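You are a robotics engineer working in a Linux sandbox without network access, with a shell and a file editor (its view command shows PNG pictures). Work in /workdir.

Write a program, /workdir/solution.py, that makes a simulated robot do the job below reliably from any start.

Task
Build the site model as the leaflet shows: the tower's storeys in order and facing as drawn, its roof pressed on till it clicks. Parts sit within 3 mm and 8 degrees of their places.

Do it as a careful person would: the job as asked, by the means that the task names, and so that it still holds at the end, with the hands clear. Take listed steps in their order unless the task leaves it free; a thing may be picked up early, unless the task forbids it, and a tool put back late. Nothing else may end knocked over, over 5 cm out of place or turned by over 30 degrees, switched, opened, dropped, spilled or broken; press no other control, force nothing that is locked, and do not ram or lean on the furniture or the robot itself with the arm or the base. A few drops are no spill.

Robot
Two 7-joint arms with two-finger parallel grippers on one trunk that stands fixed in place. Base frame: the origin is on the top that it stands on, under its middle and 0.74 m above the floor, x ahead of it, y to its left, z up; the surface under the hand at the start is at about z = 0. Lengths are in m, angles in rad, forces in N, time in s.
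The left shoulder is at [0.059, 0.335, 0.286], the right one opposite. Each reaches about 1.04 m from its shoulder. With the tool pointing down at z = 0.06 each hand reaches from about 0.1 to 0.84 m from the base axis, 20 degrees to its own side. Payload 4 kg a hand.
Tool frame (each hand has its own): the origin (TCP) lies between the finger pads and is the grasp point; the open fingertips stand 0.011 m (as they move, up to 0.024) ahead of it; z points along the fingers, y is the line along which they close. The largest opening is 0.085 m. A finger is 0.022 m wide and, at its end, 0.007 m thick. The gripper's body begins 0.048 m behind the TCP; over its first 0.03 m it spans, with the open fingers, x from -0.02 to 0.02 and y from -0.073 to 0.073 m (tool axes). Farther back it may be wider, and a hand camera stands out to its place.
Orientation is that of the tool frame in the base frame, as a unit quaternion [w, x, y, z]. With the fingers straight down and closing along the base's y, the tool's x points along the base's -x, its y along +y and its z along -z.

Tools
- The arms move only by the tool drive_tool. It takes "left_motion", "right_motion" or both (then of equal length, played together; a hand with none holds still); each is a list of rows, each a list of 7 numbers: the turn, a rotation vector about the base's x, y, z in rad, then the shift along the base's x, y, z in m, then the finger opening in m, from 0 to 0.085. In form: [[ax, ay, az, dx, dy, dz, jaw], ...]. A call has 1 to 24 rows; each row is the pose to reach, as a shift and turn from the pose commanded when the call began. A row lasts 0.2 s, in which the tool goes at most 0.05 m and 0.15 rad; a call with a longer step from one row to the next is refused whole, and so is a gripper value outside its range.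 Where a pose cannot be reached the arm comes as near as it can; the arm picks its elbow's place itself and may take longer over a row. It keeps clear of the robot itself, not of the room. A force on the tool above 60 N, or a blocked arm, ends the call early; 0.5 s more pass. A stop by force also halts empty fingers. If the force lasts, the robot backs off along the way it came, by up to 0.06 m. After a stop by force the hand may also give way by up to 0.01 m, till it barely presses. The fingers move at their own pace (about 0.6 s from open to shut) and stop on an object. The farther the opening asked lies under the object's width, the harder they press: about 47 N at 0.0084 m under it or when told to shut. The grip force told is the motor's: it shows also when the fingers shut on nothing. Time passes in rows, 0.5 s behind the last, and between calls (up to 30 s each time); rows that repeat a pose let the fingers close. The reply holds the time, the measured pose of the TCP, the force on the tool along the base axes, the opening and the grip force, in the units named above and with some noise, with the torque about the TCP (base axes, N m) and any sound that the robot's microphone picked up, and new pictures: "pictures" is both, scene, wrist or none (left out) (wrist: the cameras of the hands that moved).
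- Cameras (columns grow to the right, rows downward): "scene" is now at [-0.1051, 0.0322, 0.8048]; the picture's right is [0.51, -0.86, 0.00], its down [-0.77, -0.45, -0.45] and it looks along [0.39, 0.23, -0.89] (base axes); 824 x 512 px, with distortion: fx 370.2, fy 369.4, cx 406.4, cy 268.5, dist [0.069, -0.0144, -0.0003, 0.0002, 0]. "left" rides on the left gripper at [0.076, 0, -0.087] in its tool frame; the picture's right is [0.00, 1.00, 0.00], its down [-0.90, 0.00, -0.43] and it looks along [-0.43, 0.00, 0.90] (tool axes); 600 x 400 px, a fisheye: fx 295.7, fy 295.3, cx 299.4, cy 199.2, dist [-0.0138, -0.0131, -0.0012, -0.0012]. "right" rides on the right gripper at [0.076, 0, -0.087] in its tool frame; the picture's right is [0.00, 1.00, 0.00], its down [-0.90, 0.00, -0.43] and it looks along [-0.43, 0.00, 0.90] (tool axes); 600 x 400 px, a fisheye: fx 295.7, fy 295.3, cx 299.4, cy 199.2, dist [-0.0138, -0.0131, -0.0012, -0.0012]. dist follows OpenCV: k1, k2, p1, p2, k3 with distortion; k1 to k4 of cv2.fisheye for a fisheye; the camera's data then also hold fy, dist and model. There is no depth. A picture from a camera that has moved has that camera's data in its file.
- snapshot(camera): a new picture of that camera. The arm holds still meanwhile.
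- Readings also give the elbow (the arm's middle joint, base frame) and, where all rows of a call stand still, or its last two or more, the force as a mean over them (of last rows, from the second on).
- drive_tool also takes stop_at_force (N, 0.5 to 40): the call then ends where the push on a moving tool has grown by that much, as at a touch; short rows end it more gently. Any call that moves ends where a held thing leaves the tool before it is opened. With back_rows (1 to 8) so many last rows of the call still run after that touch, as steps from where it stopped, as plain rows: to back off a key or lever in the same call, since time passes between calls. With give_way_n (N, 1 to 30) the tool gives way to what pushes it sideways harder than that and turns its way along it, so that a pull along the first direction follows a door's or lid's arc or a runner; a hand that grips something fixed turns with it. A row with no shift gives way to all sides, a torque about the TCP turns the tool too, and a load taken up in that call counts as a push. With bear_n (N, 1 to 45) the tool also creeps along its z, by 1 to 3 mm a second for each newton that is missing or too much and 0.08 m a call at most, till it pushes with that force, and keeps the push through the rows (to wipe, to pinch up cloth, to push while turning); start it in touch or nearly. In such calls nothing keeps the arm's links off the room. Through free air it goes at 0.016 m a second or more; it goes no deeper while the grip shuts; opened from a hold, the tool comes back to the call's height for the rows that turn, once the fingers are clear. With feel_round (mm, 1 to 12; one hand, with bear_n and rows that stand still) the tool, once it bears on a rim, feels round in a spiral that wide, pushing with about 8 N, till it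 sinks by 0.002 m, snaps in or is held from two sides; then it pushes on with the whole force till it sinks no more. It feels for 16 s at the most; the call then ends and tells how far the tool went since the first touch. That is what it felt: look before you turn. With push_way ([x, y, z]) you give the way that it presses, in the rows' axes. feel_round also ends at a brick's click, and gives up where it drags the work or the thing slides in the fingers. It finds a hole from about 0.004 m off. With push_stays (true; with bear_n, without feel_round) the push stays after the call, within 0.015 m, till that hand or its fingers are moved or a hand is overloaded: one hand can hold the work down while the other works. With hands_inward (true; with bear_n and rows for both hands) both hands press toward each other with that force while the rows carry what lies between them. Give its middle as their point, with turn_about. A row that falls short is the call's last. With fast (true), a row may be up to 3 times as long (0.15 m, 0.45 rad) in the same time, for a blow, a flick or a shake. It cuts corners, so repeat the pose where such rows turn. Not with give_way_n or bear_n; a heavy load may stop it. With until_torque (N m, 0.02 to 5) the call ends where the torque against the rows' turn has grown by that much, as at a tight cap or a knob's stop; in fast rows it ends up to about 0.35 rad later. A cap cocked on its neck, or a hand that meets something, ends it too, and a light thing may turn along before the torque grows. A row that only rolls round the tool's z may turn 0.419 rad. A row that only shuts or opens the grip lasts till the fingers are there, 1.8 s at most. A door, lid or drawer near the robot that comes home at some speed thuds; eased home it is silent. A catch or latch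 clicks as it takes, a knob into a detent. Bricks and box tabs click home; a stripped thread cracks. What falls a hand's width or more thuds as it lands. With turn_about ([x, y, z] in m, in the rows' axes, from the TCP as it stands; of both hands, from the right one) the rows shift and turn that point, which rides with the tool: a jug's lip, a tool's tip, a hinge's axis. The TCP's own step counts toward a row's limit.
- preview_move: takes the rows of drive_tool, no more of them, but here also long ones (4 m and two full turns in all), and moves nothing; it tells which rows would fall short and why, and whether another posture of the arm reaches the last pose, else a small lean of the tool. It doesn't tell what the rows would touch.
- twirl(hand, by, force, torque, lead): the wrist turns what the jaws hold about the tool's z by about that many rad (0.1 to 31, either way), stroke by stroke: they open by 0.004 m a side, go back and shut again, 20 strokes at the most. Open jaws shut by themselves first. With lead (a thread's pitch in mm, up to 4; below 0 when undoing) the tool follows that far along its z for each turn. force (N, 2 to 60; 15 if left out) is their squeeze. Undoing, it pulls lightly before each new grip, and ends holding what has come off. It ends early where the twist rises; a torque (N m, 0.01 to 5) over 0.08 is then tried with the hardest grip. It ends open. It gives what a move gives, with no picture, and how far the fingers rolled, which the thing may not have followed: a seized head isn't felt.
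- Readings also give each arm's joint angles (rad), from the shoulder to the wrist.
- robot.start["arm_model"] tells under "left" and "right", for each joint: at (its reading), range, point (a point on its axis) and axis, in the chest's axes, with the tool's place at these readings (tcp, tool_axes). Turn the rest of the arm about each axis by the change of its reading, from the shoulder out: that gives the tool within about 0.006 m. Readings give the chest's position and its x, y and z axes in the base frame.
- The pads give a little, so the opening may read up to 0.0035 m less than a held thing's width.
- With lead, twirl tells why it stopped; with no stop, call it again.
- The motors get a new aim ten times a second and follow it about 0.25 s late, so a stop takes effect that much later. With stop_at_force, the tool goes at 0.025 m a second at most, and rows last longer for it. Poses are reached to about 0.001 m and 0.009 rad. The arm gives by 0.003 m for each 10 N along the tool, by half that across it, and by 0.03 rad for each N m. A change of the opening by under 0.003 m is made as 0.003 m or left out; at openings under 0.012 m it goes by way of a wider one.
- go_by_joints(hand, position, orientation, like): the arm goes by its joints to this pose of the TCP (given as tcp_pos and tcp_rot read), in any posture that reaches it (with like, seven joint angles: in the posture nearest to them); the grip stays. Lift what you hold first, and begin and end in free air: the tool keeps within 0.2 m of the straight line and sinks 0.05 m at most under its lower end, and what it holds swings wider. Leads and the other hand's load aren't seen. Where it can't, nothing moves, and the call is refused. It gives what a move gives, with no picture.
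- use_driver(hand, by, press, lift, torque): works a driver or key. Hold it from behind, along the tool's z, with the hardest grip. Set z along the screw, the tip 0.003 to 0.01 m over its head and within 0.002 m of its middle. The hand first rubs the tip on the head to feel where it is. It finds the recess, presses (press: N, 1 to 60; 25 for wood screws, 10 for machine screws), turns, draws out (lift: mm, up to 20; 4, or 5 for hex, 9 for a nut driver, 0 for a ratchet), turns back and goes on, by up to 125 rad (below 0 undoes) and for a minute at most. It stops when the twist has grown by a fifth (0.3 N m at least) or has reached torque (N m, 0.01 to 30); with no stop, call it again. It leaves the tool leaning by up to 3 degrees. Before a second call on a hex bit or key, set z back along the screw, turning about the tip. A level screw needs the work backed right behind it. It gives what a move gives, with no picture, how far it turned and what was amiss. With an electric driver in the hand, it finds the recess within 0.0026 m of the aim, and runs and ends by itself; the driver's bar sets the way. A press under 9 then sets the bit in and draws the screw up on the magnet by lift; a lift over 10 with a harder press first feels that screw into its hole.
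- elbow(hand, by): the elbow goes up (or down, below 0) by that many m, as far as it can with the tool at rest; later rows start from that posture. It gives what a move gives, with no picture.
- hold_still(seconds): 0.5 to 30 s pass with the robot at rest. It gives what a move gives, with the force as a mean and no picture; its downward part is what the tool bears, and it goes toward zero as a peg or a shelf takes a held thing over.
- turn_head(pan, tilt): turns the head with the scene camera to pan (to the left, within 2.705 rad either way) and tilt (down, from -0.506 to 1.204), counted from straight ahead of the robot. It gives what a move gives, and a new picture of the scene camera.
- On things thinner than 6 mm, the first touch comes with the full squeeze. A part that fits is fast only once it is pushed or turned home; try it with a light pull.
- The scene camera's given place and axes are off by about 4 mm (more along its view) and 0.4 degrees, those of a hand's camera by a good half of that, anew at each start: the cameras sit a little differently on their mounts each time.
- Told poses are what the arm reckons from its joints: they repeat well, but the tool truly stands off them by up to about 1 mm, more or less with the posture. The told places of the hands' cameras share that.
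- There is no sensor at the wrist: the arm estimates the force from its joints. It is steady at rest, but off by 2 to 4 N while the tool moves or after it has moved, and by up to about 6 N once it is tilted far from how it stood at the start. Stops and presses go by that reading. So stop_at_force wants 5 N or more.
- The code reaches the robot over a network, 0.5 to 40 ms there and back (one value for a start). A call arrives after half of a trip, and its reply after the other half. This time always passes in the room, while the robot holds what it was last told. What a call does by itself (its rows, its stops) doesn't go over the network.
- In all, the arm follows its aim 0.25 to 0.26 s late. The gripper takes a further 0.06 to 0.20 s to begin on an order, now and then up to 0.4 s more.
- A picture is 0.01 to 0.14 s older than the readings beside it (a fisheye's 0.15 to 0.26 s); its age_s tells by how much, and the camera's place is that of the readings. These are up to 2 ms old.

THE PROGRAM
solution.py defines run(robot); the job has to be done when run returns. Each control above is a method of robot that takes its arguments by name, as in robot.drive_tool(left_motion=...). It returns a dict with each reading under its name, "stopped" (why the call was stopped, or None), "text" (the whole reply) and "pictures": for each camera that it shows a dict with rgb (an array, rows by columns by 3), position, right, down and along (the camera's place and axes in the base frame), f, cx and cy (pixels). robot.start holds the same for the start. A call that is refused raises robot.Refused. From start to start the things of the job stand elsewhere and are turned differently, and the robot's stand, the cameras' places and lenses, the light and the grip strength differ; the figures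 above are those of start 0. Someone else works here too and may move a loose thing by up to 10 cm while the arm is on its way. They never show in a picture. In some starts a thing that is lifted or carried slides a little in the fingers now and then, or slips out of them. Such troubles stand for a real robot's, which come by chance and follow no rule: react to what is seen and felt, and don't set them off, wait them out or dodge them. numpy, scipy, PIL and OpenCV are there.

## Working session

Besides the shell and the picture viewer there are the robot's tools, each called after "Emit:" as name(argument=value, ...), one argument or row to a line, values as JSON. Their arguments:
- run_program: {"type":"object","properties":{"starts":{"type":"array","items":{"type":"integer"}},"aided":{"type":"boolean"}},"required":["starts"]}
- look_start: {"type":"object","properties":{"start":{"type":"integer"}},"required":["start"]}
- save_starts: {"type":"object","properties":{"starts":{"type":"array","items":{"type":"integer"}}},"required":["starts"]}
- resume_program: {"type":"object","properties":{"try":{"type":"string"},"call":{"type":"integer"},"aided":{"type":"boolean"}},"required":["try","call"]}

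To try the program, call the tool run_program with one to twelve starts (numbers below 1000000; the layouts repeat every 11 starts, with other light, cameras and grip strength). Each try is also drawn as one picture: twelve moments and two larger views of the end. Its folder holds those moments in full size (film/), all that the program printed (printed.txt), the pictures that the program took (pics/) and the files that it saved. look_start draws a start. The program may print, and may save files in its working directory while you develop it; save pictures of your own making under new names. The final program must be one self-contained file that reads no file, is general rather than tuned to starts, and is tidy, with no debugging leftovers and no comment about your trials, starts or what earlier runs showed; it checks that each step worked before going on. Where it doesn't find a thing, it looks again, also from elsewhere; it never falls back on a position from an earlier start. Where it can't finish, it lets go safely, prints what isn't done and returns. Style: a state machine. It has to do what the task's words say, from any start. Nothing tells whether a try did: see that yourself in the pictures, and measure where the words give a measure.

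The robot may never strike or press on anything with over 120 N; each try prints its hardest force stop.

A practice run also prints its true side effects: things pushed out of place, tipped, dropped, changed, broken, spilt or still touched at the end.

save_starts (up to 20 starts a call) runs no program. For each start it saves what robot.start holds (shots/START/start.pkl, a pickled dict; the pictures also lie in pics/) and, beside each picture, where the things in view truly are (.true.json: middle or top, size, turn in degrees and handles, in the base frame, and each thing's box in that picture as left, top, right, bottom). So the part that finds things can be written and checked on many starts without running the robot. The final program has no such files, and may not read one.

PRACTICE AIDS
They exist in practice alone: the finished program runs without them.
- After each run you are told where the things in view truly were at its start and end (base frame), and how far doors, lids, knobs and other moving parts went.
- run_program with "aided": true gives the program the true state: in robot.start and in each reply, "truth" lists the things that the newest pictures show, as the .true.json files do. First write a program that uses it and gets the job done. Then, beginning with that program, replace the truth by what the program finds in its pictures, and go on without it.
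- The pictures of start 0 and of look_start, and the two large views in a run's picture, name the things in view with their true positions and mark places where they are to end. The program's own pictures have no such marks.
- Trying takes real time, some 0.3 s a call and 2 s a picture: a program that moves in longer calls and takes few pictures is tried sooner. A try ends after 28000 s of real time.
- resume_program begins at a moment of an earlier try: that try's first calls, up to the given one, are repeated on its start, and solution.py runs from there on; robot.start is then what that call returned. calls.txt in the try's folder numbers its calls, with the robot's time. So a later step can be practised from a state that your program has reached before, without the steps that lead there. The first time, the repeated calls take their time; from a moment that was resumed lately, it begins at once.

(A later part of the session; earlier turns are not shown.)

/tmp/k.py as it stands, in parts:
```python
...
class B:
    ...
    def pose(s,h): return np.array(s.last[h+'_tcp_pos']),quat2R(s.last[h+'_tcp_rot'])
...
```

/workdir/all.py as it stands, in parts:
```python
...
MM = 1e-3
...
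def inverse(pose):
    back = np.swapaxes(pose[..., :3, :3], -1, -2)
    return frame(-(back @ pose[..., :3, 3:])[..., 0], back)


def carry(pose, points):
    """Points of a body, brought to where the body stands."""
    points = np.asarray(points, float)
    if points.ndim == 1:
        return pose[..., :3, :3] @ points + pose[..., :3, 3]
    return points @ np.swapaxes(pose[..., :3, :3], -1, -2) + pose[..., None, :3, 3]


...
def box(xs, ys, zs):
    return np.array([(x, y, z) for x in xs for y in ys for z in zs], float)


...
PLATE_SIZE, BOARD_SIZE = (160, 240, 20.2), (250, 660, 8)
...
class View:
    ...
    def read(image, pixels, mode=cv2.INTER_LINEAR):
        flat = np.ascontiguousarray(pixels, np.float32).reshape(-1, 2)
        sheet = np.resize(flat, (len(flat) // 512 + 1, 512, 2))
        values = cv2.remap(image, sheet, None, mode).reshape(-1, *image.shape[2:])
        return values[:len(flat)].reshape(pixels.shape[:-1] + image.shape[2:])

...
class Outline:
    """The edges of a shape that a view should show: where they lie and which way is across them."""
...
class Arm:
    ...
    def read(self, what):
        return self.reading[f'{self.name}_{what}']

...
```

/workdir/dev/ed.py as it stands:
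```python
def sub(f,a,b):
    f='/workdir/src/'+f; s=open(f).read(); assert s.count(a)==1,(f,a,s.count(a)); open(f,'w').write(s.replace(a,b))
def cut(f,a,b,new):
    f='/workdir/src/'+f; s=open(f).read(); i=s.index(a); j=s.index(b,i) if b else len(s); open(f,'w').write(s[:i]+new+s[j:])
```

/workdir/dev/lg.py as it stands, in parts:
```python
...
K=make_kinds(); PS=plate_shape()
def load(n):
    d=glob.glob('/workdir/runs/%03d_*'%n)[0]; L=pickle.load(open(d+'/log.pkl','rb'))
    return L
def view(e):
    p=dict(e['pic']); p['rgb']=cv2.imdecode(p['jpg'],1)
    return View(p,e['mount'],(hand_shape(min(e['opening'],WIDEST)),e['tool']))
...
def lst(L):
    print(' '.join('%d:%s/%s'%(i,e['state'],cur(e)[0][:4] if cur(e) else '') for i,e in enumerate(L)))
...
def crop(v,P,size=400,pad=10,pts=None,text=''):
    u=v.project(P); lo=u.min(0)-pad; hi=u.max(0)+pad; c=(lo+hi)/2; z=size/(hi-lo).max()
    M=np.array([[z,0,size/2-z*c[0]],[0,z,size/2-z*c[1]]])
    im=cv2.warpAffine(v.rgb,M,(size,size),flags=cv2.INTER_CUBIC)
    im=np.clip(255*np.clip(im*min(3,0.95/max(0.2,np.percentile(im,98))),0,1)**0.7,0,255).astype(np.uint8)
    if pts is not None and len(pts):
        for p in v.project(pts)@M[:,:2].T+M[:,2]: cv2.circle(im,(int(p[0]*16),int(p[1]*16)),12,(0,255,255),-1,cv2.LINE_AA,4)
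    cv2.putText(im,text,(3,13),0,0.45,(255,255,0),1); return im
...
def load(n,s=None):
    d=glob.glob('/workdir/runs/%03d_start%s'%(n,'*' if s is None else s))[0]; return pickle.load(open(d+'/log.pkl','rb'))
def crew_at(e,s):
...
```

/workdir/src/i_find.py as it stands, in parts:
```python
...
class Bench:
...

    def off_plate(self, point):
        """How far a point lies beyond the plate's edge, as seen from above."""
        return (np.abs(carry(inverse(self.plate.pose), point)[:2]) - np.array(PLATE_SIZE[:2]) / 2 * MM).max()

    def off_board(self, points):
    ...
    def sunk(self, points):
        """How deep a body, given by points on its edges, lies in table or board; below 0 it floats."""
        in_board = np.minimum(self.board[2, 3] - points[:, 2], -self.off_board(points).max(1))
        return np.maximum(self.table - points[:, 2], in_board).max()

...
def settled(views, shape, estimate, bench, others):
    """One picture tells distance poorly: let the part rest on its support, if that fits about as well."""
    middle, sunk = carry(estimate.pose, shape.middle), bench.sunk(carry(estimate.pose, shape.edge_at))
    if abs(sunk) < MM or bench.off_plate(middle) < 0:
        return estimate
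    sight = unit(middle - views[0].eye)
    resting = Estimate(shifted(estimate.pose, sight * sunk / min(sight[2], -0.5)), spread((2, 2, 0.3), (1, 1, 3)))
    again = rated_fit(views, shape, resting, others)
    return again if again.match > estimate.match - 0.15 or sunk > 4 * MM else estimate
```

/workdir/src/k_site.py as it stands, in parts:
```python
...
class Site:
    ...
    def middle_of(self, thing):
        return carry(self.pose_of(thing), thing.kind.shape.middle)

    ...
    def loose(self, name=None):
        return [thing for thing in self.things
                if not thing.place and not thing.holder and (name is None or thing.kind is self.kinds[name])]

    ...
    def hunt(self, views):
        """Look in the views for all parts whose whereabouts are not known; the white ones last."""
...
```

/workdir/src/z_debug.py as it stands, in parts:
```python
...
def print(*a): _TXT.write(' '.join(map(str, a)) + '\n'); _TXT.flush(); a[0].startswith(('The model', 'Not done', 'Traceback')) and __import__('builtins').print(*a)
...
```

View /workdir/runs/049_start415/film.png

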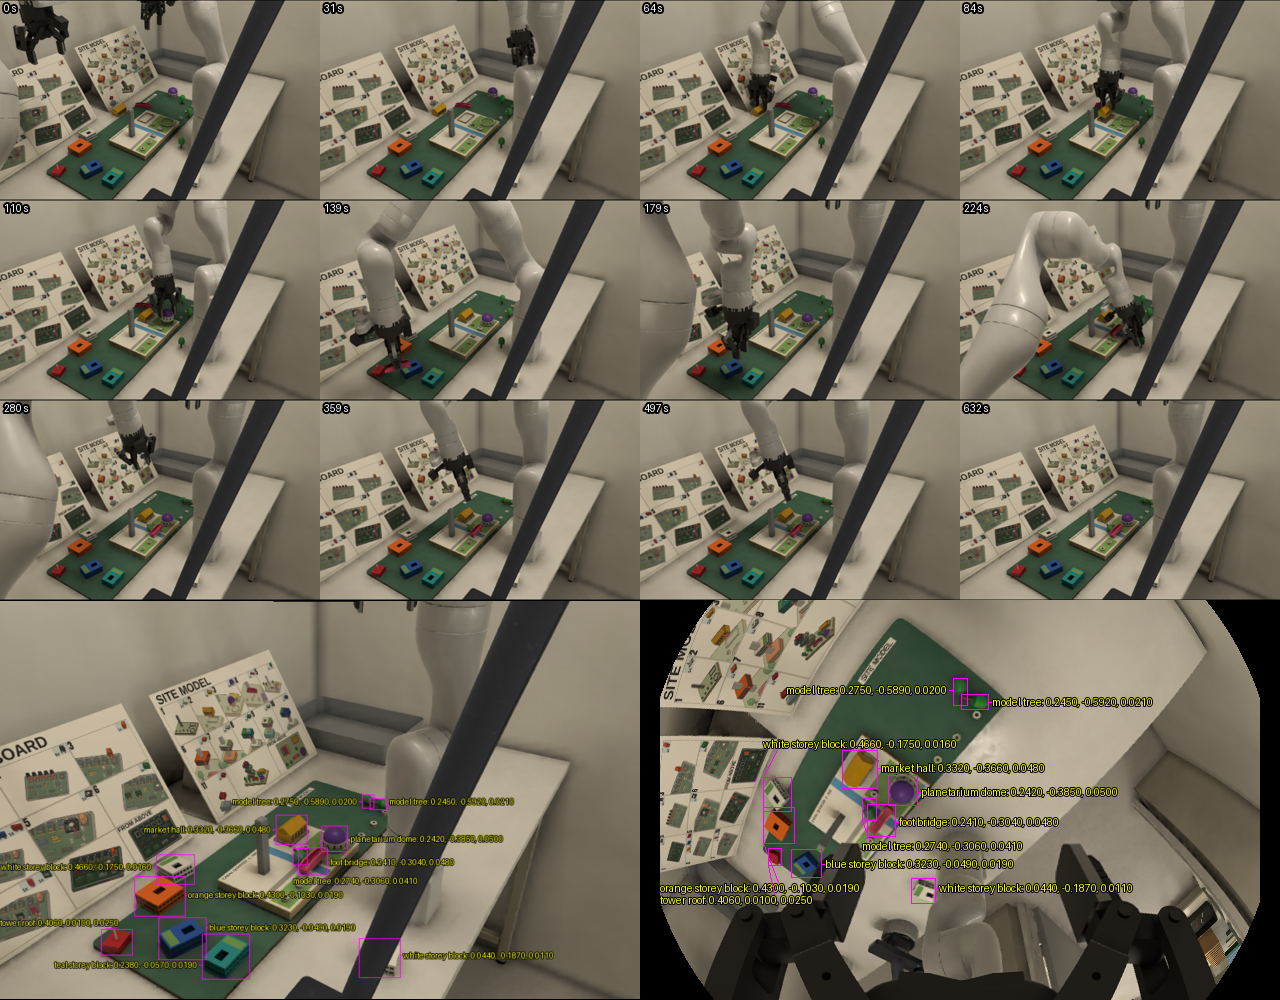

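```bash
cd /workdir && cat src/k_site.py; cat dev/lg.py; cat src/z_debug.py
```

```text
# ------------------------------------------------------------------ what is known

class Thing:
    """One part; place is set once it is built in.

    While an arm holds it, its estimate is told in the tool frame, as is gripped, the pose in which it was taken.
    """

    def __init__(self, kind, estimate):
        self.kind, self.estimate = kind, estimate
        self.holder = self.gripped = self.place = None
        self.regrips, self.examined, self.views = 0, False, []


class Site:
    """The bench and the parts on it, as far as the pictures have shown them."""

    def __init__(self, chains):
        self.kinds, self.steps, self.plate_shape = make_kinds(), leaflet_steps(), plate_shape()
        self.slab = Blocks.of((-80, 80), (-120, 120), (-PLATE_SIZE[2], -3)).shape()
        self.posts = [(chain.pedestal()[:1].shape(), np.eye(4)) for chain in chains]
        self.bench, self.things = None, []

    def pose_of(self, thing):
        if thing.place:
            return self.bench.plate.pose @ thing.place.pose
        return thing.holder.tool @ thing.estimate.pose if thing.holder else thing.estimate.pose

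    def middle_of(self, thing):
        return carry(self.pose_of(thing), thing.kind.shape.middle)

    def bodies(self, without=None):
        """All that may hide something else from a camera."""
        plate = [(shape, self.bench.plate.pose) for shape in (self.plate_shape, self.slab) if without is not self.bench]
        return plate + [(thing.kind.shape, self.pose_of(thing)) for thing in self.things if thing is not without]

    def open_places(self):
        """The places that are still empty, step by step."""
        filled = [thing.place for thing in self.things]
        return list(filter(None, ([place for place in step if place not in filled] for step in self.steps)))

    def loose(self, name=None):
        return [thing for thing in self.things
                if not thing.place and not thing.holder and (name is None or thing.kind is self.kinds[name])]

    def due(self):
        """The loose things that serve the next step; but if one lies on the plate, in the others' way, only that."""
        things = self.loose(self.open_places()[0][0].kind)
        return [thing for thing in things if self.bench.off_plate(self.middle_of(thing)) < 0][:1] or things

    def seat_under(self, thing, pose):
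        """The empty place in which, or right over which, the thing is at this pose; or None."""
        for place in (place for step in self.open_places() for place in step if self.kinds[place.kind] is thing.kind):
            off = (pose - self.bench.plate.pose @ place.pose)[:3, 3]
            if np.linalg.norm(off[:2]) < 7 * MM and off[2] < place.entry:
                return place
        return None

    def lacking(self, name):
        """Of how many parts of a kind the whereabouts are not known."""
        wanted = sum(place.kind == name for step in self.steps for place in step)
        return wanted - sum(thing.kind is self.kinds[name] for thing in self.things)

    def sight_plate(self, view, doubt=spread((2, 2, 0.8), (0.2, 0.2, 1))):
        """The plate as this view shows it, or None. It is loose, so it is sought anew if it has moved."""
        others, known = self.bodies(self.bench), self.bench.plate
        estimate = fit([view], self.plate_shape, Estimate(known.pose, doubt), others)
        if estimate.match < 0.55:
            found = find_plate([view], self.plate_shape, others)
            if found:
                again = fit([view], self.plate_shape, Estimate(levelled(found.pose, known.pose[2, 3]), doubt), others)
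                estimate = max(estimate, again, key=lambda each: each.support)
        if estimate.match < 0.45 or estimate.support < 25:
            return None
        self.bench.plate = Estimate(levelled(estimate.pose, known.pose[2, 3]), known.cov)
        return estimate

    def nearest(self, views, point, count=3):
        """The few views that show a point best."""
        around = point + box((-0.015, 0.015), (-0.015, 0.015), (0,))
        worth = [(view.read(view.free(), view.project(around)) * ~view.blocked(around, self.posts)).mean() ** 2
                 / np.linalg.norm(view.eye - point) for view in views]
        return [views[k] for k in np.argsort(worth)[::-1][:count] if worth[k] >= 0.4 * max(worth)]

    def hunt(self, views):
        """Look in the views for all parts whose whereabouts are not known; the white ones last."""
        for name in sorted(self.kinds, key=lambda name: self.kinds[name].colour == 'white'):
            if self.lacking(name):
                fits = sorted(self._candidates(name, views), key=lambda estimate: -estimate.match - estimate.colour)
                self.things += [Thing(self.kinds[name], estimate) for estimate in fits[:self.lacking(name)]]
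                for view in views:
                    view.maps.clear()

    def _candidates(self, name, views):
        """Fits of a kind at the patches of its colour.

        A white part gives itself away by terrace or windows; it has to fit well, since much else is white.
        """
        kind, bench = self.kinds[name], self.bench
        x, y, z = bench.board[:3, 3]
        white, fits = kind.colour == 'white', []
        taken = [self.middle_of(thing) for thing in self.things if white or thing.kind is kind]
        for colour, size, aside in [('lime', 0.02, 0.019), ('dark', 0.03, 0)] if white else [(kind.colour, 0.03, 0)]:
            tried = 0
            for spot in spots(views, colour, (x - 0.48, x + 0.3), (y - 0.56, y + 0.56), z + 0.015, size):
                if tried >= 8 or sum(estimate.match > 0.66 for estimate in fits) >= self.lacking(name):
                    break
                if (not bench.open_ground(spot) or (colour == 'lime' and bench.off_plate(spot) < 5 * MM)
                        or any(np.linalg.norm((spot - middle)[:2]) < (0.032 if white else 0.022) for middle in taken)):
                    continue
                tried += 1
                estimate = find_part(self.nearest(views, spot), kind, spot, bench, self.bodies(), aside=aside)
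                if estimate and (not white or estimate.match > 0.55 and estimate.support > 30):
                    middle = carry(estimate.pose, kind.shape.middle)
                    if all(np.linalg.norm(middle - other) > 0.02 for other in taken):
                        fits.append(estimate)
                        taken.append(middle)
        return fits

    def sight(self, thing, views, guesses=()):
        """Bring a loose thing's pose up to date from views, or forget the thing. Tells whether it was there.

        One picture tells a tilt poorly: if the thing seems toppled or tipped anew, the last views have a say, too.
        """
        kind, known = thing.kind, thing.estimate
        clues = kind, self.middle_of(thing), self.bench, self.bodies(thing), [known.loosened(spread(1, 2)), *guesses]
        estimate = find_part(views, *clues)
        if estimate is None:
            self.things.remove(thing)
            return False
        if thing.views and not (estimate.upright and estimate.pose[:3, 2] @ known.pose[:3, 2] > np.cos(12 * DEG)):
            joint = find_part(views + thing.views, *clues)
            if joint and joint.match > estimate.match - 0.12:
                estimate = joint
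        thing.views = (views + thing.views)[:2]
        seat = self.seat_under(thing, estimate.pose)
        if seat and not kind.steady and estimate.upright:
            estimate = self.socketed(thing, views, self.bench.plate.pose @ seat.pose)
        twins = estimate.pose @ kind.twins
        estimate.pose = twins[np.argmin(np.linalg.norm((twins - known.pose)[:, :3, :3], axis=(1, 2)))]
        thing.estimate = estimate
        return True

    def confirm(self, thing, view):
        """Sharpen a loose thing's pose on a view from close by. Tells whether it lies as it was thought to."""
        estimate = fit([view], thing.kind.shape, thing.estimate.loosened(spread(0.7, 1)), self.bodies(thing))
        if estimate.match > 0.36:
            thing.estimate = estimate
        return thing.estimate is estimate

    def visible(self, view, thing):
        """What share of a thing a view takes in, if the thing is where it is thought to be."""
        points = carry(self.pose_of(thing), thing.kind.shape.skin_at[::8])
        hidden = view.blocked(points, self.bodies(thing) + self.posts)
        return (view.read(view.free(), view.project(points)) * ~hidden).mean()

    def review(self, view, without=None):
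        """Check the loose things that a view shows well, and look for those that are gone."""
        for thing in self.loose():
            near = np.linalg.norm(view.eye - self.middle_of(thing)) < 0.3
            if thing is not without and near and self.visible(view, thing) > 0.8:
                still = fit([view], thing.kind.shape, Estimate(thing.estimate.pose, spread(2, 2)), self.bodies(thing))
                if still.match < 0.45:
                    self.sight(thing, [view])
        self.hunt([view])

    def sight_held(self, thing, view):
        """The held thing as a view shows it. It counts as having slid in the fingers only if that fits much better."""
        tool, shape, others = thing.holder.tool, thing.kind.shape, self.bodies(thing)
        estimate = fit([view], shape, thing.estimate.moved(tool).loosened(spread((0, 0, 0.8), 0)), others)
        if estimate.match < 0.8:
            pad = Z * (fingertip(thing.holder.opening) - 10 * MM)
            cov = Estimate(np.eye(4), spread((2.5, 1, 2.5), (1, 4, 1))).moved(tool).cov
            for angles in ((0,), (-10, 10, -22, 22)):
                swings = [tool @ frame(pad, turn(Y * angle * DEG)) @ frame(-pad) @ thing.gripped for angle in angles]
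                slid = max((fit([view], shape, Estimate(shifted(pose, -Z * drop * MM), cov), others)
                            for pose in swings for drop in (0, 4, 9)), key=lambda each: each.match * each.support)
                if slid.match > estimate.match + 0.12 and slid.support > estimate.support:
                    estimate = slid
                    thing.estimate = slid.loosened(spread(0.3, 0.3)).moved(inverse(tool))
        return estimate

    def socketed(self, thing, views, seat):
        """A tree as it stands in a socket, where all that it can do is lean."""
        leans = frame(axes=turn(np.array([0 * X, X, -X, Y, -Y]) * 10 * DEG))
        return max((fit(views, thing.kind.shape, Estimate(pose, spread((0.4, 0.4, 0.7), (4, 4, 1))), self.bodies(thing))
                    for pose in seat @ leans), key=lambda each: each.support)

    def in_place(self, thing, view):
        """Whether a view shows a built-in thing sitting at its place."""
        seat = (self.sight_plate(view) or self.bench.plate).pose @ thing.place.pose
        if thing.kind.steady:
            estimate = fit([view], thing.kind.shape, Estimate(seat, spread(1.2, 1.5)), self.bodies(thing))
        else:
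            estimate = self.socketed(thing, [view], seat)
        off = difference(estimate.pose, seat)
        off[2] -= np.clip(off[2], 0, thing.place.proud)
        return (estimate.match > 0.5 and estimate.support > 8
                and np.linalg.norm(off[:3]) < 2.5 * MM and np.linalg.norm(off[3:]) < 4.5 * DEG)

    def unbuild(self, thing, view):
        """A thing is not at its place after all: it is caught on the way there, or lies somewhere else."""
        pose, entry = self.pose_of(thing), thing.place.entry
        thing.estimate, thing.place = Estimate(pose, spread(2, 4)), None
        self.sight(thing, [view], [Estimate(shifted(pose, Z * height), spread(2, 3))
                                   for height in np.arange(4 * MM, entry + 4 * MM, 4 * MM)])
        self.hunt([view])
exec(open('/workdir/dev/dv.py').read())
K=make_kinds(); PS=plate_shape()
def load(n):
    d=glob.glob('/workdir/runs/%03d_*'%n)[0]; L=pickle.load(open(d+'/log.pkl','rb'))
    return L
def view(e):
    p=dict(e['pic']); p['rgb']=cv2.imdecode(p['jpg'],1)
    return View(p,e['mount'],(hand_shape(min(e['opening'],WIDEST)),e['tool']))
def cur(e):
    t=[t for t in e['things'] if t[4]]
    return t[0] if t else None
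def lst(L):
    print(' '.join('%d:%s/%s'%(i,e['state'],cur(e)[0][:4] if cur(e) else '') for i,e in enumerate(L)))
def full(e,label='',draw=True,gain=1.0):
    v=view(e); im=np.clip(v.rgb*255*gain,0,255).astype(np.uint8).copy()
    t=cur(e)
    if t and draw:
        for p in v.project(Outline(v,K[t[0]].shape,t[1]).points): cv2.circle(im,(int(p[0]),int(p[1])),0,(255,0,255),-1)
    cv2.putText(im,label+' '+e['state'],(3,13),0,0.5,(255,255,0),1); return im
def zoom(e,size=400,pad=30,draw=True,label=''):
    v=view(e); t=cur(e); P=Outline(v,K[t[0]].shape,t[1]).points
    if len(P)<3: P=carry(t[1],K[t[0]].shape.corners)
    if draw: return overlay(v,P,size,pad=pad,text=label+' '+e['state'])
    u=v.project(P); lo=u.min(0)-pad; hi=u.max(0)+pad; c=(lo+hi)/2; z=size/(hi-lo).max()
    im=cv2.warpAffine(v.rgb,np.array([[z,0,size/2-z*c[0]],[0,z,size/2-z*c[1]]]),(size,size),flags=cv2.INTER_CUBIC)
    im=np.clip(im*255*min(2.2,0.95/max(0.2,np.percentile(im,98))),0,255).astype(np.uint8); cv2.putText(im,label+' '+e['state'],(3,13),0,0.45,(255,255,0),1); return im
def crop(v,P,size=400,pad=10,pts=None,text=''):
    u=v.project(P); lo=u.min(0)-pad; hi=u.max(0)+pad; c=(lo+hi)/2; z=size/(hi-lo).max()
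    M=np.array([[z,0,size/2-z*c[0]],[0,z,size/2-z*c[1]]])
    im=cv2.warpAffine(v.rgb,M,(size,size),flags=cv2.INTER_CUBIC)
    im=np.clip(255*np.clip(im*min(3,0.95/max(0.2,np.percentile(im,98))),0,1)**0.7,0,255).astype(np.uint8)
    if pts is not None and len(pts):
        for p in v.project(pts)@M[:,:2].T+M[:,2]: cv2.circle(im,(int(p[0]*16),int(p[1]*16)),12,(0,255,255),-1,cv2.LINE_AA,4)
    cv2.putText(im,text,(3,13),0,0.45,(255,255,0),1); return im
def plate_in(v,e):
    return fit([v],PS,Estimate(e['plate'],spread((2,2,.8),(.2,.2,1))))
def load(n,s=None):
    d=glob.glob('/workdir/runs/%03d_start%s'%(n,'*' if s is None else s))[0]; return pickle.load(open(d+'/log.pkl','rb'))
def crew_at(e,s):
    st=pickle.load(open(f'/workdir/shots/{s%11}/start.pkl','rb'))
    class R: start=st
    C=Crew(R); S=C.site; S.kinds=K
    S.bench=Bench(Estimate(e['plate'],spread(.5,.1))); S.bench.board=e['board']; S.bench.feet=e['feet']
    places=[p for st_ in S.steps for p in st_]
    for n,p,pl,h,c,cov in e['things']:
        t=Thing(K[n],Estimate(p,cov)); t.name=n; t.cur=c
        if pl: t.place=min((q for q in places if q.kind==n),key=lambda q:np.linalg.norm((e['plate']@q.pose-p)[:3,3]))
        S.things.append(t)
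    def put(a,T):
        a.reading=dict(a.reading); a.reading[a.name+'_tcp_pos']=T[:3,3]; a.reading[a.name+'_tcp_rot']=np.roll(Rotation.from_matrix(T[:3,:3]).as_quat(),1); a.reading[a.name+'_joint angles']=a.chain.solve(T[None])[0][0]
    for a in C.arms:
        a.calibrated=True
        if a.name==e['arm']: put(a,e['tool']); C.arm=a
        else: put(a,C.parking(a))
    return C


# ---- development only
import pickle as _pk, time as _tm, traceback as _tb
np.set_printoptions(precision=2, suppress=True, linewidth=200)
_LOG = []
_TXT = open('debug.txt', 'w')
def print(*a): _TXT.write(' '.join(map(str, a)) + '\n'); _TXT.flush(); a[0].startswith(('The model', 'Not done', 'Traceback')) and __import__('builtins').print(*a)
_B = [None]
def _dd(a, b): return difference(a, b) * np.r_[1e3, 1e3, 1e3, 57.3, 57.3, 57.3]
def _name(b, t): return next(n for n, k in b.site.kinds.items() if k is t.kind)
def _wrap_state(name):
    f = getattr(Builder, name)
    def g(self):
        _B[0] = self; self._state = name
        t = max(a.reading['time'] for a in self.crew.arms); c = _tm.process_time()
        try: r = f(self)
        except Exception as x:
            if not isinstance(x, Trouble): print(_tb.format_exc())
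            raise
        m = self.move; o = ''
        if name == 'choose' and m and r == self.reach:
            o = '>>> %s %s cost %.1f w%d tilt %d %s at %s up %.2f' % (m.kind.colour, m.arm.name, m.cost, m.width * 1e3, np.arccos(-m.grip[2, 2]) / DEG * -np.sign(m.grip[2, 0]), 'direct' if m.place else 'STAGE %s' % m.goal[:3, 3], (self.site.middle_of(m.thing) * 1e3).round(), m.thing.estimate.pose[2, 2])
        if name == 'survey':
            o = 'mount %s' % _dd(self.arm.mount, np.eye(4))
            for th in self.site.things:
                e = th.estimate; o += '\n    %s %s yaw %d tilt %d m%.2f c%.2f' % (th.kind.colour, (carry(e.pose, th.kind.shape.middle) * 1e3).round(), np.arctan2(e.pose[1, 0], e.pose[0, 0]) / DEG, np.arccos(min(1, e.pose[2, 2])) / DEG, e.match, e.colour)
        if name == 'reach' and m: o = 'm%.2f c%.2f' % (m.thing.estimate.match, getattr(m.thing.estimate, 'colour', 9))
        if name == 'grip': o = 'opening %.1f force %.0f' % (self.arm.opening * 1e3, self.arm.read('grip_force'))
        if self.arm and name in ('reach', 'carry_over'): o += ' q %s' % (self.arm.angles.round(1))
        if name == 'examine': o = ' '.join('%s %s up %.2f m%.2f' % (th.kind.colour, (self.site.middle_of(th) * 1e3).round(), th.estimate.pose[2, 2], th.estimate.match) for th in self.site.loose(self.site.open_places()[0][0].kind))
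        if name in ('recover', 'search'): o = 'lacking %s' % [n for n in self.site.kinds if self.site.lacking(n)]
        if o or name not in ('align', 'insert', 'release', 'verify'): print('[%5.1f] %s (cpu %.1f) %s' % (t, name, _tm.process_time() - c, o))
        return r
    g.__name__ = name
    setattr(Builder, name, g)
for _n in 'find_bench survey choose examine nudge search reach grip carry_over set_down align insert release recover retreat report verify press press_home inspect put_aside give_up'.split():
    if hasattr(Builder, _n): _wrap_state(_n)
def _look2(self):
    r = self.robot.snapshot(camera=self.name); b = _B[0]; p = dict(r['pictures'][self.name]); s = b.site
    p['jpg'] = cv2.imencode('.png', p['rgb'])[1]; rgb = p.pop('rgb')
    m = b.move
    _LOG.append(dict(state=b._state, pic=p, truth=r.get('truth'), tool=self.tool, opening=self.opening, mount=self.mount, arm=self.name, time=self.reading['time'],
                     plate=s.bench.plate.pose if s.bench else None, board=s.bench.board if s.bench else None, feet=s.bench.feet if s.bench else None,
                     things=[(_name(b, t), s.pose_of(t), t.place is not None, t.holder is not None, m is not None and t is m.thing, t.estimate.cov) for t in s.things],
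                     goal=m.goal if m and m.place else None))
    return self.view(r['pictures'][self.name])
Arm.look = _look2
_play = Arm.play
def _play2(self, poses, **o):
    try: return _play(self, poses, **o)
    finally:
        t = self.reading['text']; extra = [l for l in t.split('\n') if not l.startswith(('left_', 'right_', 'time', 'chest', 'head', 'done', 'truth')) and 'joints allow' not in l and 'changed by as much as was asked' not in l]
        if extra: print('      ~', ' / '.join(extra)[:330])
Arm.play = _play2
_sh = Site.sight_held
def _sh2(self, thing, view):
    before = thing.estimate; e = _sh(self, thing, view)
    self._last = 'inhand %s m%.2f%s' % (_dd(inverse(thing.holder.tool) @ e.pose, before.pose), e.match, '' if before is thing.estimate else ' SLID')
    if before is not thing.estimate: print('    SLID', self._last)
    return e
Site.sight_held = _sh2
_ip = Site.in_place
def _ip2(self, thing, view):
    r = _ip(self, thing, view); goal = (self.sight_plate(view) or self.bench.plate).pose @ thing.place.pose
    e = fit([view], thing.kind.shape, Estimate(goal, spread(1.2, 1.5)), self.bodies(thing)) if thing.kind.steady else self.socketed(thing, [view], goal)
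    print('    #%d in place %s: %s off %s m%.2f s%d' % (len(_LOG) - 1, thing.kind.colour, r, _dd(e.pose, goal), e.match, e.support)); return r
Site.in_place = _ip2
_cf = Site.confirm
def _cf2(self, thing, view):
    k = thing.estimate; shape = thing.kind.shape; e = rated_fit([view], shape, k.loosened(spread(0.7, 1)), self.bodies(thing))
    r = _cf(self, thing, view); print('    #%d confirm %s %s m%.2f c%.2f' % (len(_LOG) - 1, r, _dd(e.pose, k.pose), e.match, e.colour)); return r
Site.confirm = _cf2
_fe = Arm.feel
def _fe2(self, goal, force, step=0.005):
    r = _fe(self, goal, force, step); b = _B[0]
    if b._state == 'nudge': print('    nudge %s to %s: %s F %s' % (self.name, (goal[:3, 3] * 1e3).round(), r, self.read('contact_force')))
    if b._state in ('insert', 'press', 'set_down'): print('    feel %d: %s %s F %s' % (force, r, _dd(self.tool, b.seat), self.read('contact_force')))
    return r
Arm.feel = _fe2
_re = Arm.raise_elbow
def _re2(self):
    q, T, t = self.angles, self.tool, self.reading['time']; _re(self)
    if t != self.reading['time']: print('    elbow %s -> %s tool %s F %s' % (q[:3].round(1), self.angles[:3].round(1), _dd(self.tool, T).round(1), self.read('contact_force')), self.reading['stopped'] or '')
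Arm.raise_elbow = _re2
_rt = Arm.retrace
def _rt2(self, legs): print('retrace', self.name, self.angles); _rt(self, legs); print('retraced', self.angles)
Arm.retrace = _rt2
_uw = Arm.unwind
def _uw2(self): print('unwind', self.name, self.angles); _uw(self); print('unwound', self.angles)
Arm.unwind = _uw2
_SLIPS = 0.14
_BLIND = False
_rnd = np.random.default_rng(); _dropped = {}
_follow = Arm.follow
def _follow2(self, legs, step=0.04):
    b = _B[0]
    if self.held and b.move.place and b._state == 'carry_over' and step == 0.03 and _rnd.random() < _SLIPS and _dropped.get(len(b.site.open_places()), 0) < 1:
        _dropped[len(b.site.open_places())] = 1
        rows = self.rows(legs, step); rows = rows[:max(3, int(len(rows) * _rnd.uniform(0.2, 1.1)))]
        while len(rows) > 22: self.play(rows[:18]); rows = rows[18:]
        rows = self.rows([rows[:1]], step)[:-1] + rows; w = self.jaw
        r = [[*map(float, np.roll(difference(p, self.base), 3)), float(w if k < len(rows[:24]) - 3 else min(.085, w + 0.016))] for k, p in enumerate(rows[:24])]
        self.reading = self.robot.drive_tool(**{f'{self.name}_motion': r}); self.base = self.tool; self.samples = 1
        print('FORCED SLIP of %s at %s' % (self.held.kind.colour, (b.site.middle_of(self.held) * 1e3).round()))
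        self.play([self.base] * 3); raise Slipped('forced')
    return _follow(self, legs, step)
Arm.follow = _follow2
_ERR = 0.0
_tg = Builder.target
def _tg2(self, held, plate=None):
    T = _tg(self, held, plate)
    if plate is None or self.move.kind.steady or not _ERR: return T
    if not hasattr(self.move, '_e'): self.move._e = _ERR * _rnd.normal(0, (1.3, 0.4)) * MM; print('    ERR', self.move._e * 1e3)
    h = unit((carry(self.arm.tool, CAMERA) - self.arm.tool[:3, 3]) * (1, 1, 0))
    return shifted(T, self.move._e @ [h, np.cross(Z, h)])
Builder.target = _tg2
_BUILT = lambda y: (0, 1, 2, 4, 5) if y > 0 else (0, 1, 2, 3, 4)
_hunt = Site.hunt
def _hunt2(self, views):
    if _RESUMED[0] and not self.things:
        for place in [[p for st in self.steps for p in st][k] for k in _BUILT(self.bench.plate.pose[1, 3])]:
            t = Thing(self.kinds[place.kind], Estimate(self.bench.plate.pose @ place.pose, spread(1, 1))); t.place = place; self.things.append(t)
    return _hunt(self, views)
Site.hunt = _hunt2
_RESUMED = [False]
_run = run
def run(robot):
    try:
        if robot.start['time'] > 5:
            global _SLIPS
            _SLIPS = 0; _RESUMED[0] = True; print('resumed', str(list(robot.start)))
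            robot.start['pictures'] = {c: robot.snapshot(camera=c)['pictures'][c] for c in ('scene', 'left', 'right')}
        if _BLIND:
            for p in robot.start['pictures'].values(): p['rgb'] = np.full_like(p['rgb'], 128)
        _run(robot)
    except Exception: print(_tb.format_exc())
    finally: _pk.dump(_LOG, open('log.pkl', 'wb'))
```

```bash
cd /workdir && cat > /tmp/a.py <<'E'
exec(open('/workdir/dev/lg.py').read())
L=load(49,415); lst(L[:50])
ims=[]
for i in (37,41,42,43,44,45):
    e=L[i]; v=view(e)
    P=carry(e['plate'],box((-.08,.03),(-.1,.03),(0,.04)))
    ims.append(crop(v,P,420,text='%d %s t=%.0f'%(i,e['state'],e['time'])))
    print(i,[(t[0],(t[1][:3,3]*1e3).round(),t[2]) for t in e['things'] if t[0]=='tree'])
cv2.imwrite('v/a.png',np.vstack([np.hstack(ims[:3]),np.hstack(ims[3:])])[...,::-1])
E
python3 /tmp/a.py
```

```text
0:survey/ 1:survey/ 2:survey/ 3:survey/ 4:survey/ 5:survey/ 6:survey/ 7:survey/ 8:reach/hall 9:grip/hall 10:recover/ 11:reach/hall 12:grip/hall 13:align/hall 14:align/hall 15:verify/hall 16:reach/dome 17:grip/dome 18:align/dome 19:align/dome 20:verify/dome 21:reach/brid 22:grip/brid 23:set_down/brid 24:verify/brid 25:reach/brid 26:reach/brid 27:reach/brid 28:reach/brid 29:grip/brid 30:align/brid 31:align/brid 32:verify/brid 33:reach/tree 34:grip/tree 35:align/tree 36:align/tree 37:verify/tree 38:reach/tree 39:grip/tree 40:recover/ 41:reach/tree 42:examine/tree 43:examine/tree 44:recover/ 45:examine/ 46:examine/ 47:recover/ 48:examine/ 49:examine/
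37 [('tree', array([ 276., -575.,    9.]), False), ('tree', array([ 201., -493.,    9.]), False), ('tree', array([ 281., -340.,   29.]), True)]
41 [('tree', array([ 276., -575.,    9.]), False), ('tree', array([ 280., -340.,   29.]), True), ('tree', array([ 271., -304.,   31.]), False)]
42 [('tree', array([ 276., -575.,    9.]), False), ('tree', array([ 279., -340.,   29.]), True), ('tree', array([ 292., -320.,   41.]), False)]
43 [('tree', array([ 276., -575.,    9.]), False), ('tree', array([ 279., -340.,   29.]), True), ('tree', array([ 292., -320.,   41.]), False)]
44 [('tree', array([ 276., -575.,    9.]), False), ('tree', array([ 279., -340.,   29.]), True), ('tree', array([ 293., -320.,   41.]), False)]
45 [('tree', array([ 276., -575.,    9.]), False), ('tree', array([ 280., -340.,   29.]), True), ('tree', array([ 293., -320.,   41.]), False)]
```

View /workdir/v/a.png

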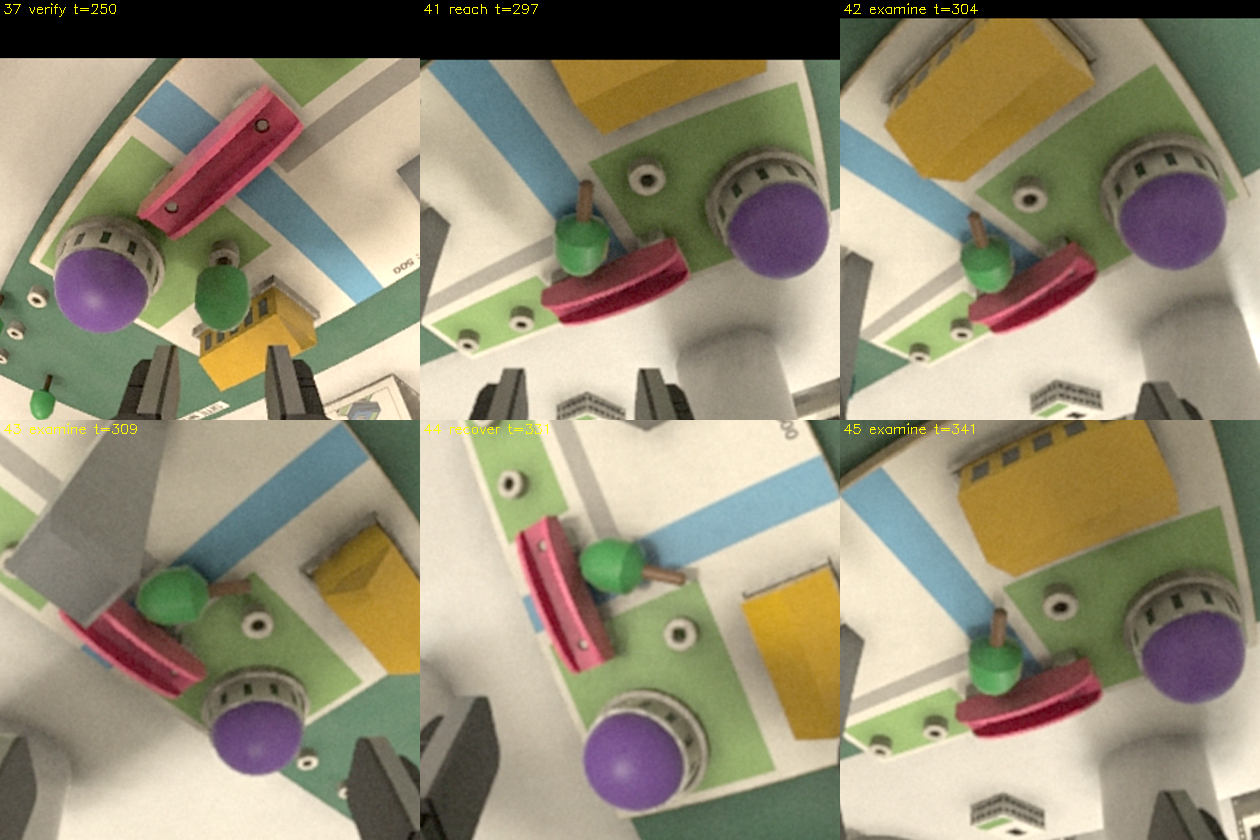

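```bash
cd /workdir && grep -n "FORCED SLIP of red" -A14 runs/049_start414/debug.txt | cut -c1-200; cat > /tmp/a.py <<'E'
exec(open('/workdir/dev/lg.py').read())
L=load(49,414); 
idx=[i for i,e in enumerate(L) if e['state'] in('recover','examine')]
print([(i,L[i]['state'],round(L[i]['time'])) for i in idx])
E
python3 /tmp/a.py
```

```text
143:FORCED SLIP of red at [332. 389. 182.]
144-carry_over: forced
145-[527.3] recover (cpu 0.5) lacking []
146-[532.4] choose (cpu 0.6) 
147-    elbow [-1.3  0.5 -0.6] -> [-1.2  0.5 -0.4] tool [ 0.  -0.1  0.1 -0.1  0.1 -0. ] F [-0.7, 1.7, 1.4] 
148-[532.4] examine (cpu 0.4) red [347. 408.  25.] up 1.00 m0.91
149-[542.3] choose (cpu 1.2) 
150-nudge: there is no way to take the roof
151-[542.3] recover (cpu 0.3) lacking []
152-[552.5] choose (cpu 0.6) 
153-[552.5] examine (cpu 0.3) red [347. 408.  25.] up 1.00 m0.91
154-[558.2] choose (cpu 1.2) 
155-nudge: there is no way to take the roof
156-[558.2] recover (cpu 0.3) lacking []
157-[568.5] choose (cpu 0.6) 
[(67, 'recover', 433), (68, 'examine', 446), (69, 'examine', 449), (81, 'recover', 532), (82, 'examine', 537), (83, 'examine', 542), (84, 'recover', 552), (85, 'examine', 555), (86, 'examine', 558), (87, 'recover', 568), (88, 'examine', 571), (89, 'examine', 574), (90, 'recover', 584), (91, 'examine', 587), (92, 'examine', 590), (93, 'recover', 600), (94, 'examine', 602), (95, 'examine', 605), (96, 'recover', 615), (97, 'examine', 618), (98, 'examine', 621), (99, 'recover', 631), (100, 'examine', 634), (101, 'examine', 637), (102, 'recover', 647), (103, 'examine', 650), (104, 'examine', 652), (105, 'recover', 662), (106, 'examine', 665), (107, 'examine', 668), (108, 'recover', 678), (109, 'examine', 681), (110, 'examine', 684), (111, 'recover', 694)]
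```

```bash
cd /workdir && cat > /tmp/a.py <<'E'
exec(open('/workdir/dev/lg.py').read())
L=load(49,414)
ims=[]
for i in (81,82,83):
    e=L[i]; v=view(e); r=[t for t in L[84]['things'] if t[0]=='roof'][0]
    P=np.array([.34,.40,.04])+box((-.06,.06),(-.06,.06),(0,))
    ims.append(crop(v,P,420,pts=Outline(v,K['roof'].shape,r[1]).points,text='%d %s t=%.0f'%(i,e['state'],e['time'])))
    print(i,(r[1][:3,3]*1e3).round(), (e['plate'][:3,3]*1e3).round(), (v.eye*1e3).round())
cv2.imwrite('v/a.png',np.hstack(ims)[...,::-1])
E
python3 /tmp/a.py; cat src/b_kit.py | head -5; grep -n "roof" src/f_parts.py
```

```text
81 [347. 408.   8.] [285. 298.  28.] [320. 446. 254.]
82 [347. 408.   8.] [286. 300.  28.] [347. 487. 210.]
83 [347. 408.   8.] [286. 300.  28.] [398. 501. 195.]


# ------------------------------------------------------------------ the kit

class Shape:
79:        'roof': Kind('red', roof_shape(),
87:    Below the height inside, it has surely passed the rim. The roof stays proud of its place till it is pressed.
95:        self.proud = 2 * MM * (kind == 'roof')
102:             ('white storey', -90, -11.05), ('blue storey', 90, -11.05), ('roof', 90, 0)]
```

View /workdir/v/a.png

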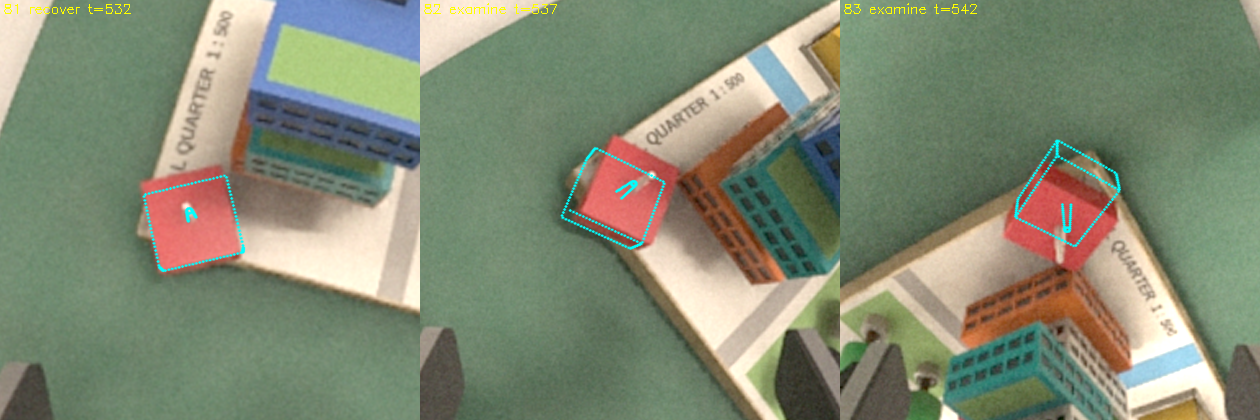

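```bash
cd /workdir && cat > /tmp/e.py <<'E'
exec(open('dev/ed.py').read())
sub('i_find.py','''    def off_plate(self, point):
        """How far a point lies beyond the plate's edge, as seen from above."""
        return (np.abs(carry(inverse(self.plate.pose), point)[:2]) - np.array(PLATE_SIZE[:2]) / 2 * MM).max()
''','''    def off_plate(self, points):
        """How far points lie beyond the plate's edge, as seen from above."""
        return (np.abs(carry(inverse(self.plate.pose), points)[..., :2]) - np.array(PLATE_SIZE[:2]) / 2 * MM).max(-1)
''')
sub('i_find.py','''        """How deep a body, given by points on its edges, lies in table or board; below 0 it floats."""
''','''        """How deep a body, given by points on its edges, lies in table, board or plate; below 0 it floats."""
        if self.off_plate(points.mean(0)) < 0:
            return self.plate.pose[2, 3] - points[self.off_plate(points) < 0, 2].min(initial=np.inf)
''')
sub('i_find.py','''    if abs(sunk) < MM or bench.off_plate(middle) < 0:
        return estimate
''','''    if abs(sunk) < MM or bench.off_plate(middle) < 5 * MM and sunk < 4 * MM:
        return estimate
''')
E
python3 /tmp/e.py; sh dev/mk.sh; cat > /tmp/a.py <<'E'
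exec(open('/workdir/dev/lg.py').read())
L=load(49,414)
for i in (81,82,83):
    e=L[i]; v=view(e); C=crew_at(L[81],414); S=C.site
    S.hunt([v])
    for t in S.loose(): print(i,(S.middle_of(t)*1e3).round(1),t.estimate.pose[2,2].round(3),t.estimate.match,t.estimate.support)
E
python3 /tmp/a.py; cat dev/dv.py | head -20
```

```text
2434 solution.py
81 [344.2 409.7  45.4] 1.0 0.42407930628943263 16.522402314805227
82 [345.6 410.8  45.9] 0.999 0.8028850878964336 42.961403244687894
83 [345.2 410.8  45.5] 1.0 0.9145522131399121 56.097798858405
import sys,glob,pickle,json,time
def build(pat='[a-y]_*.py'):
    return ''.join(open(f).read() for f in sorted(glob.glob('/workdir/src/'+pat)))
exec(compile(build(),'/workdir/all.py','exec'))
open('/workdir/all.py','w').write(build())
np.set_printoptions(precision=2,suppress=True,linewidth=170)
def wr(n,im): cv2.imwrite('/workdir/v/'+n+'.png',np.ascontiguousarray(np.clip(im,0,255).astype(np.uint8)[:,:,::-1]))
def tile(ims,n):
    H=max(i.shape[0] for i in ims);W=max(i.shape[1] for i in ims)
    ims=[np.pad(i,((0,H-i.shape[0]),(0,W-i.shape[1]),(0,0))) for i in ims]; ims+=[ims[0]*0]*(-len(ims)%n)
    return np.vstack([np.hstack(ims[k:k+n]) for k in range(0,len(ims),n)])
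def qR(q): return Rotation.from_quat([q[1],q[2],q[3],q[0]]).as_matrix()
def overlay(v,P,size=400,col=None,pad=12,gain=None,extra=None,text=''):
    u=v.project(P); ok=v.inside(u,0)
    if not ok.any(): return np.zeros((size,size,3),np.uint8)
    lo=u[ok].min(0)-pad; hi=u[ok].max(0)+pad; c=(lo+hi)/2; z=size/(hi-lo).max()
    M=np.array([[z,0,size/2-z*c[0]],[0,z,size/2-z*c[1]]])
    im=cv2.warpAffine(v.rgb,M,(size,size),flags=cv2.INTER_CUBIC)
    g=gain or min(2.2,0.95/max(0.2,np.percentile(im,98)))
    im=np.clip(im*255*g,0,255).astype(np.uint8)
```

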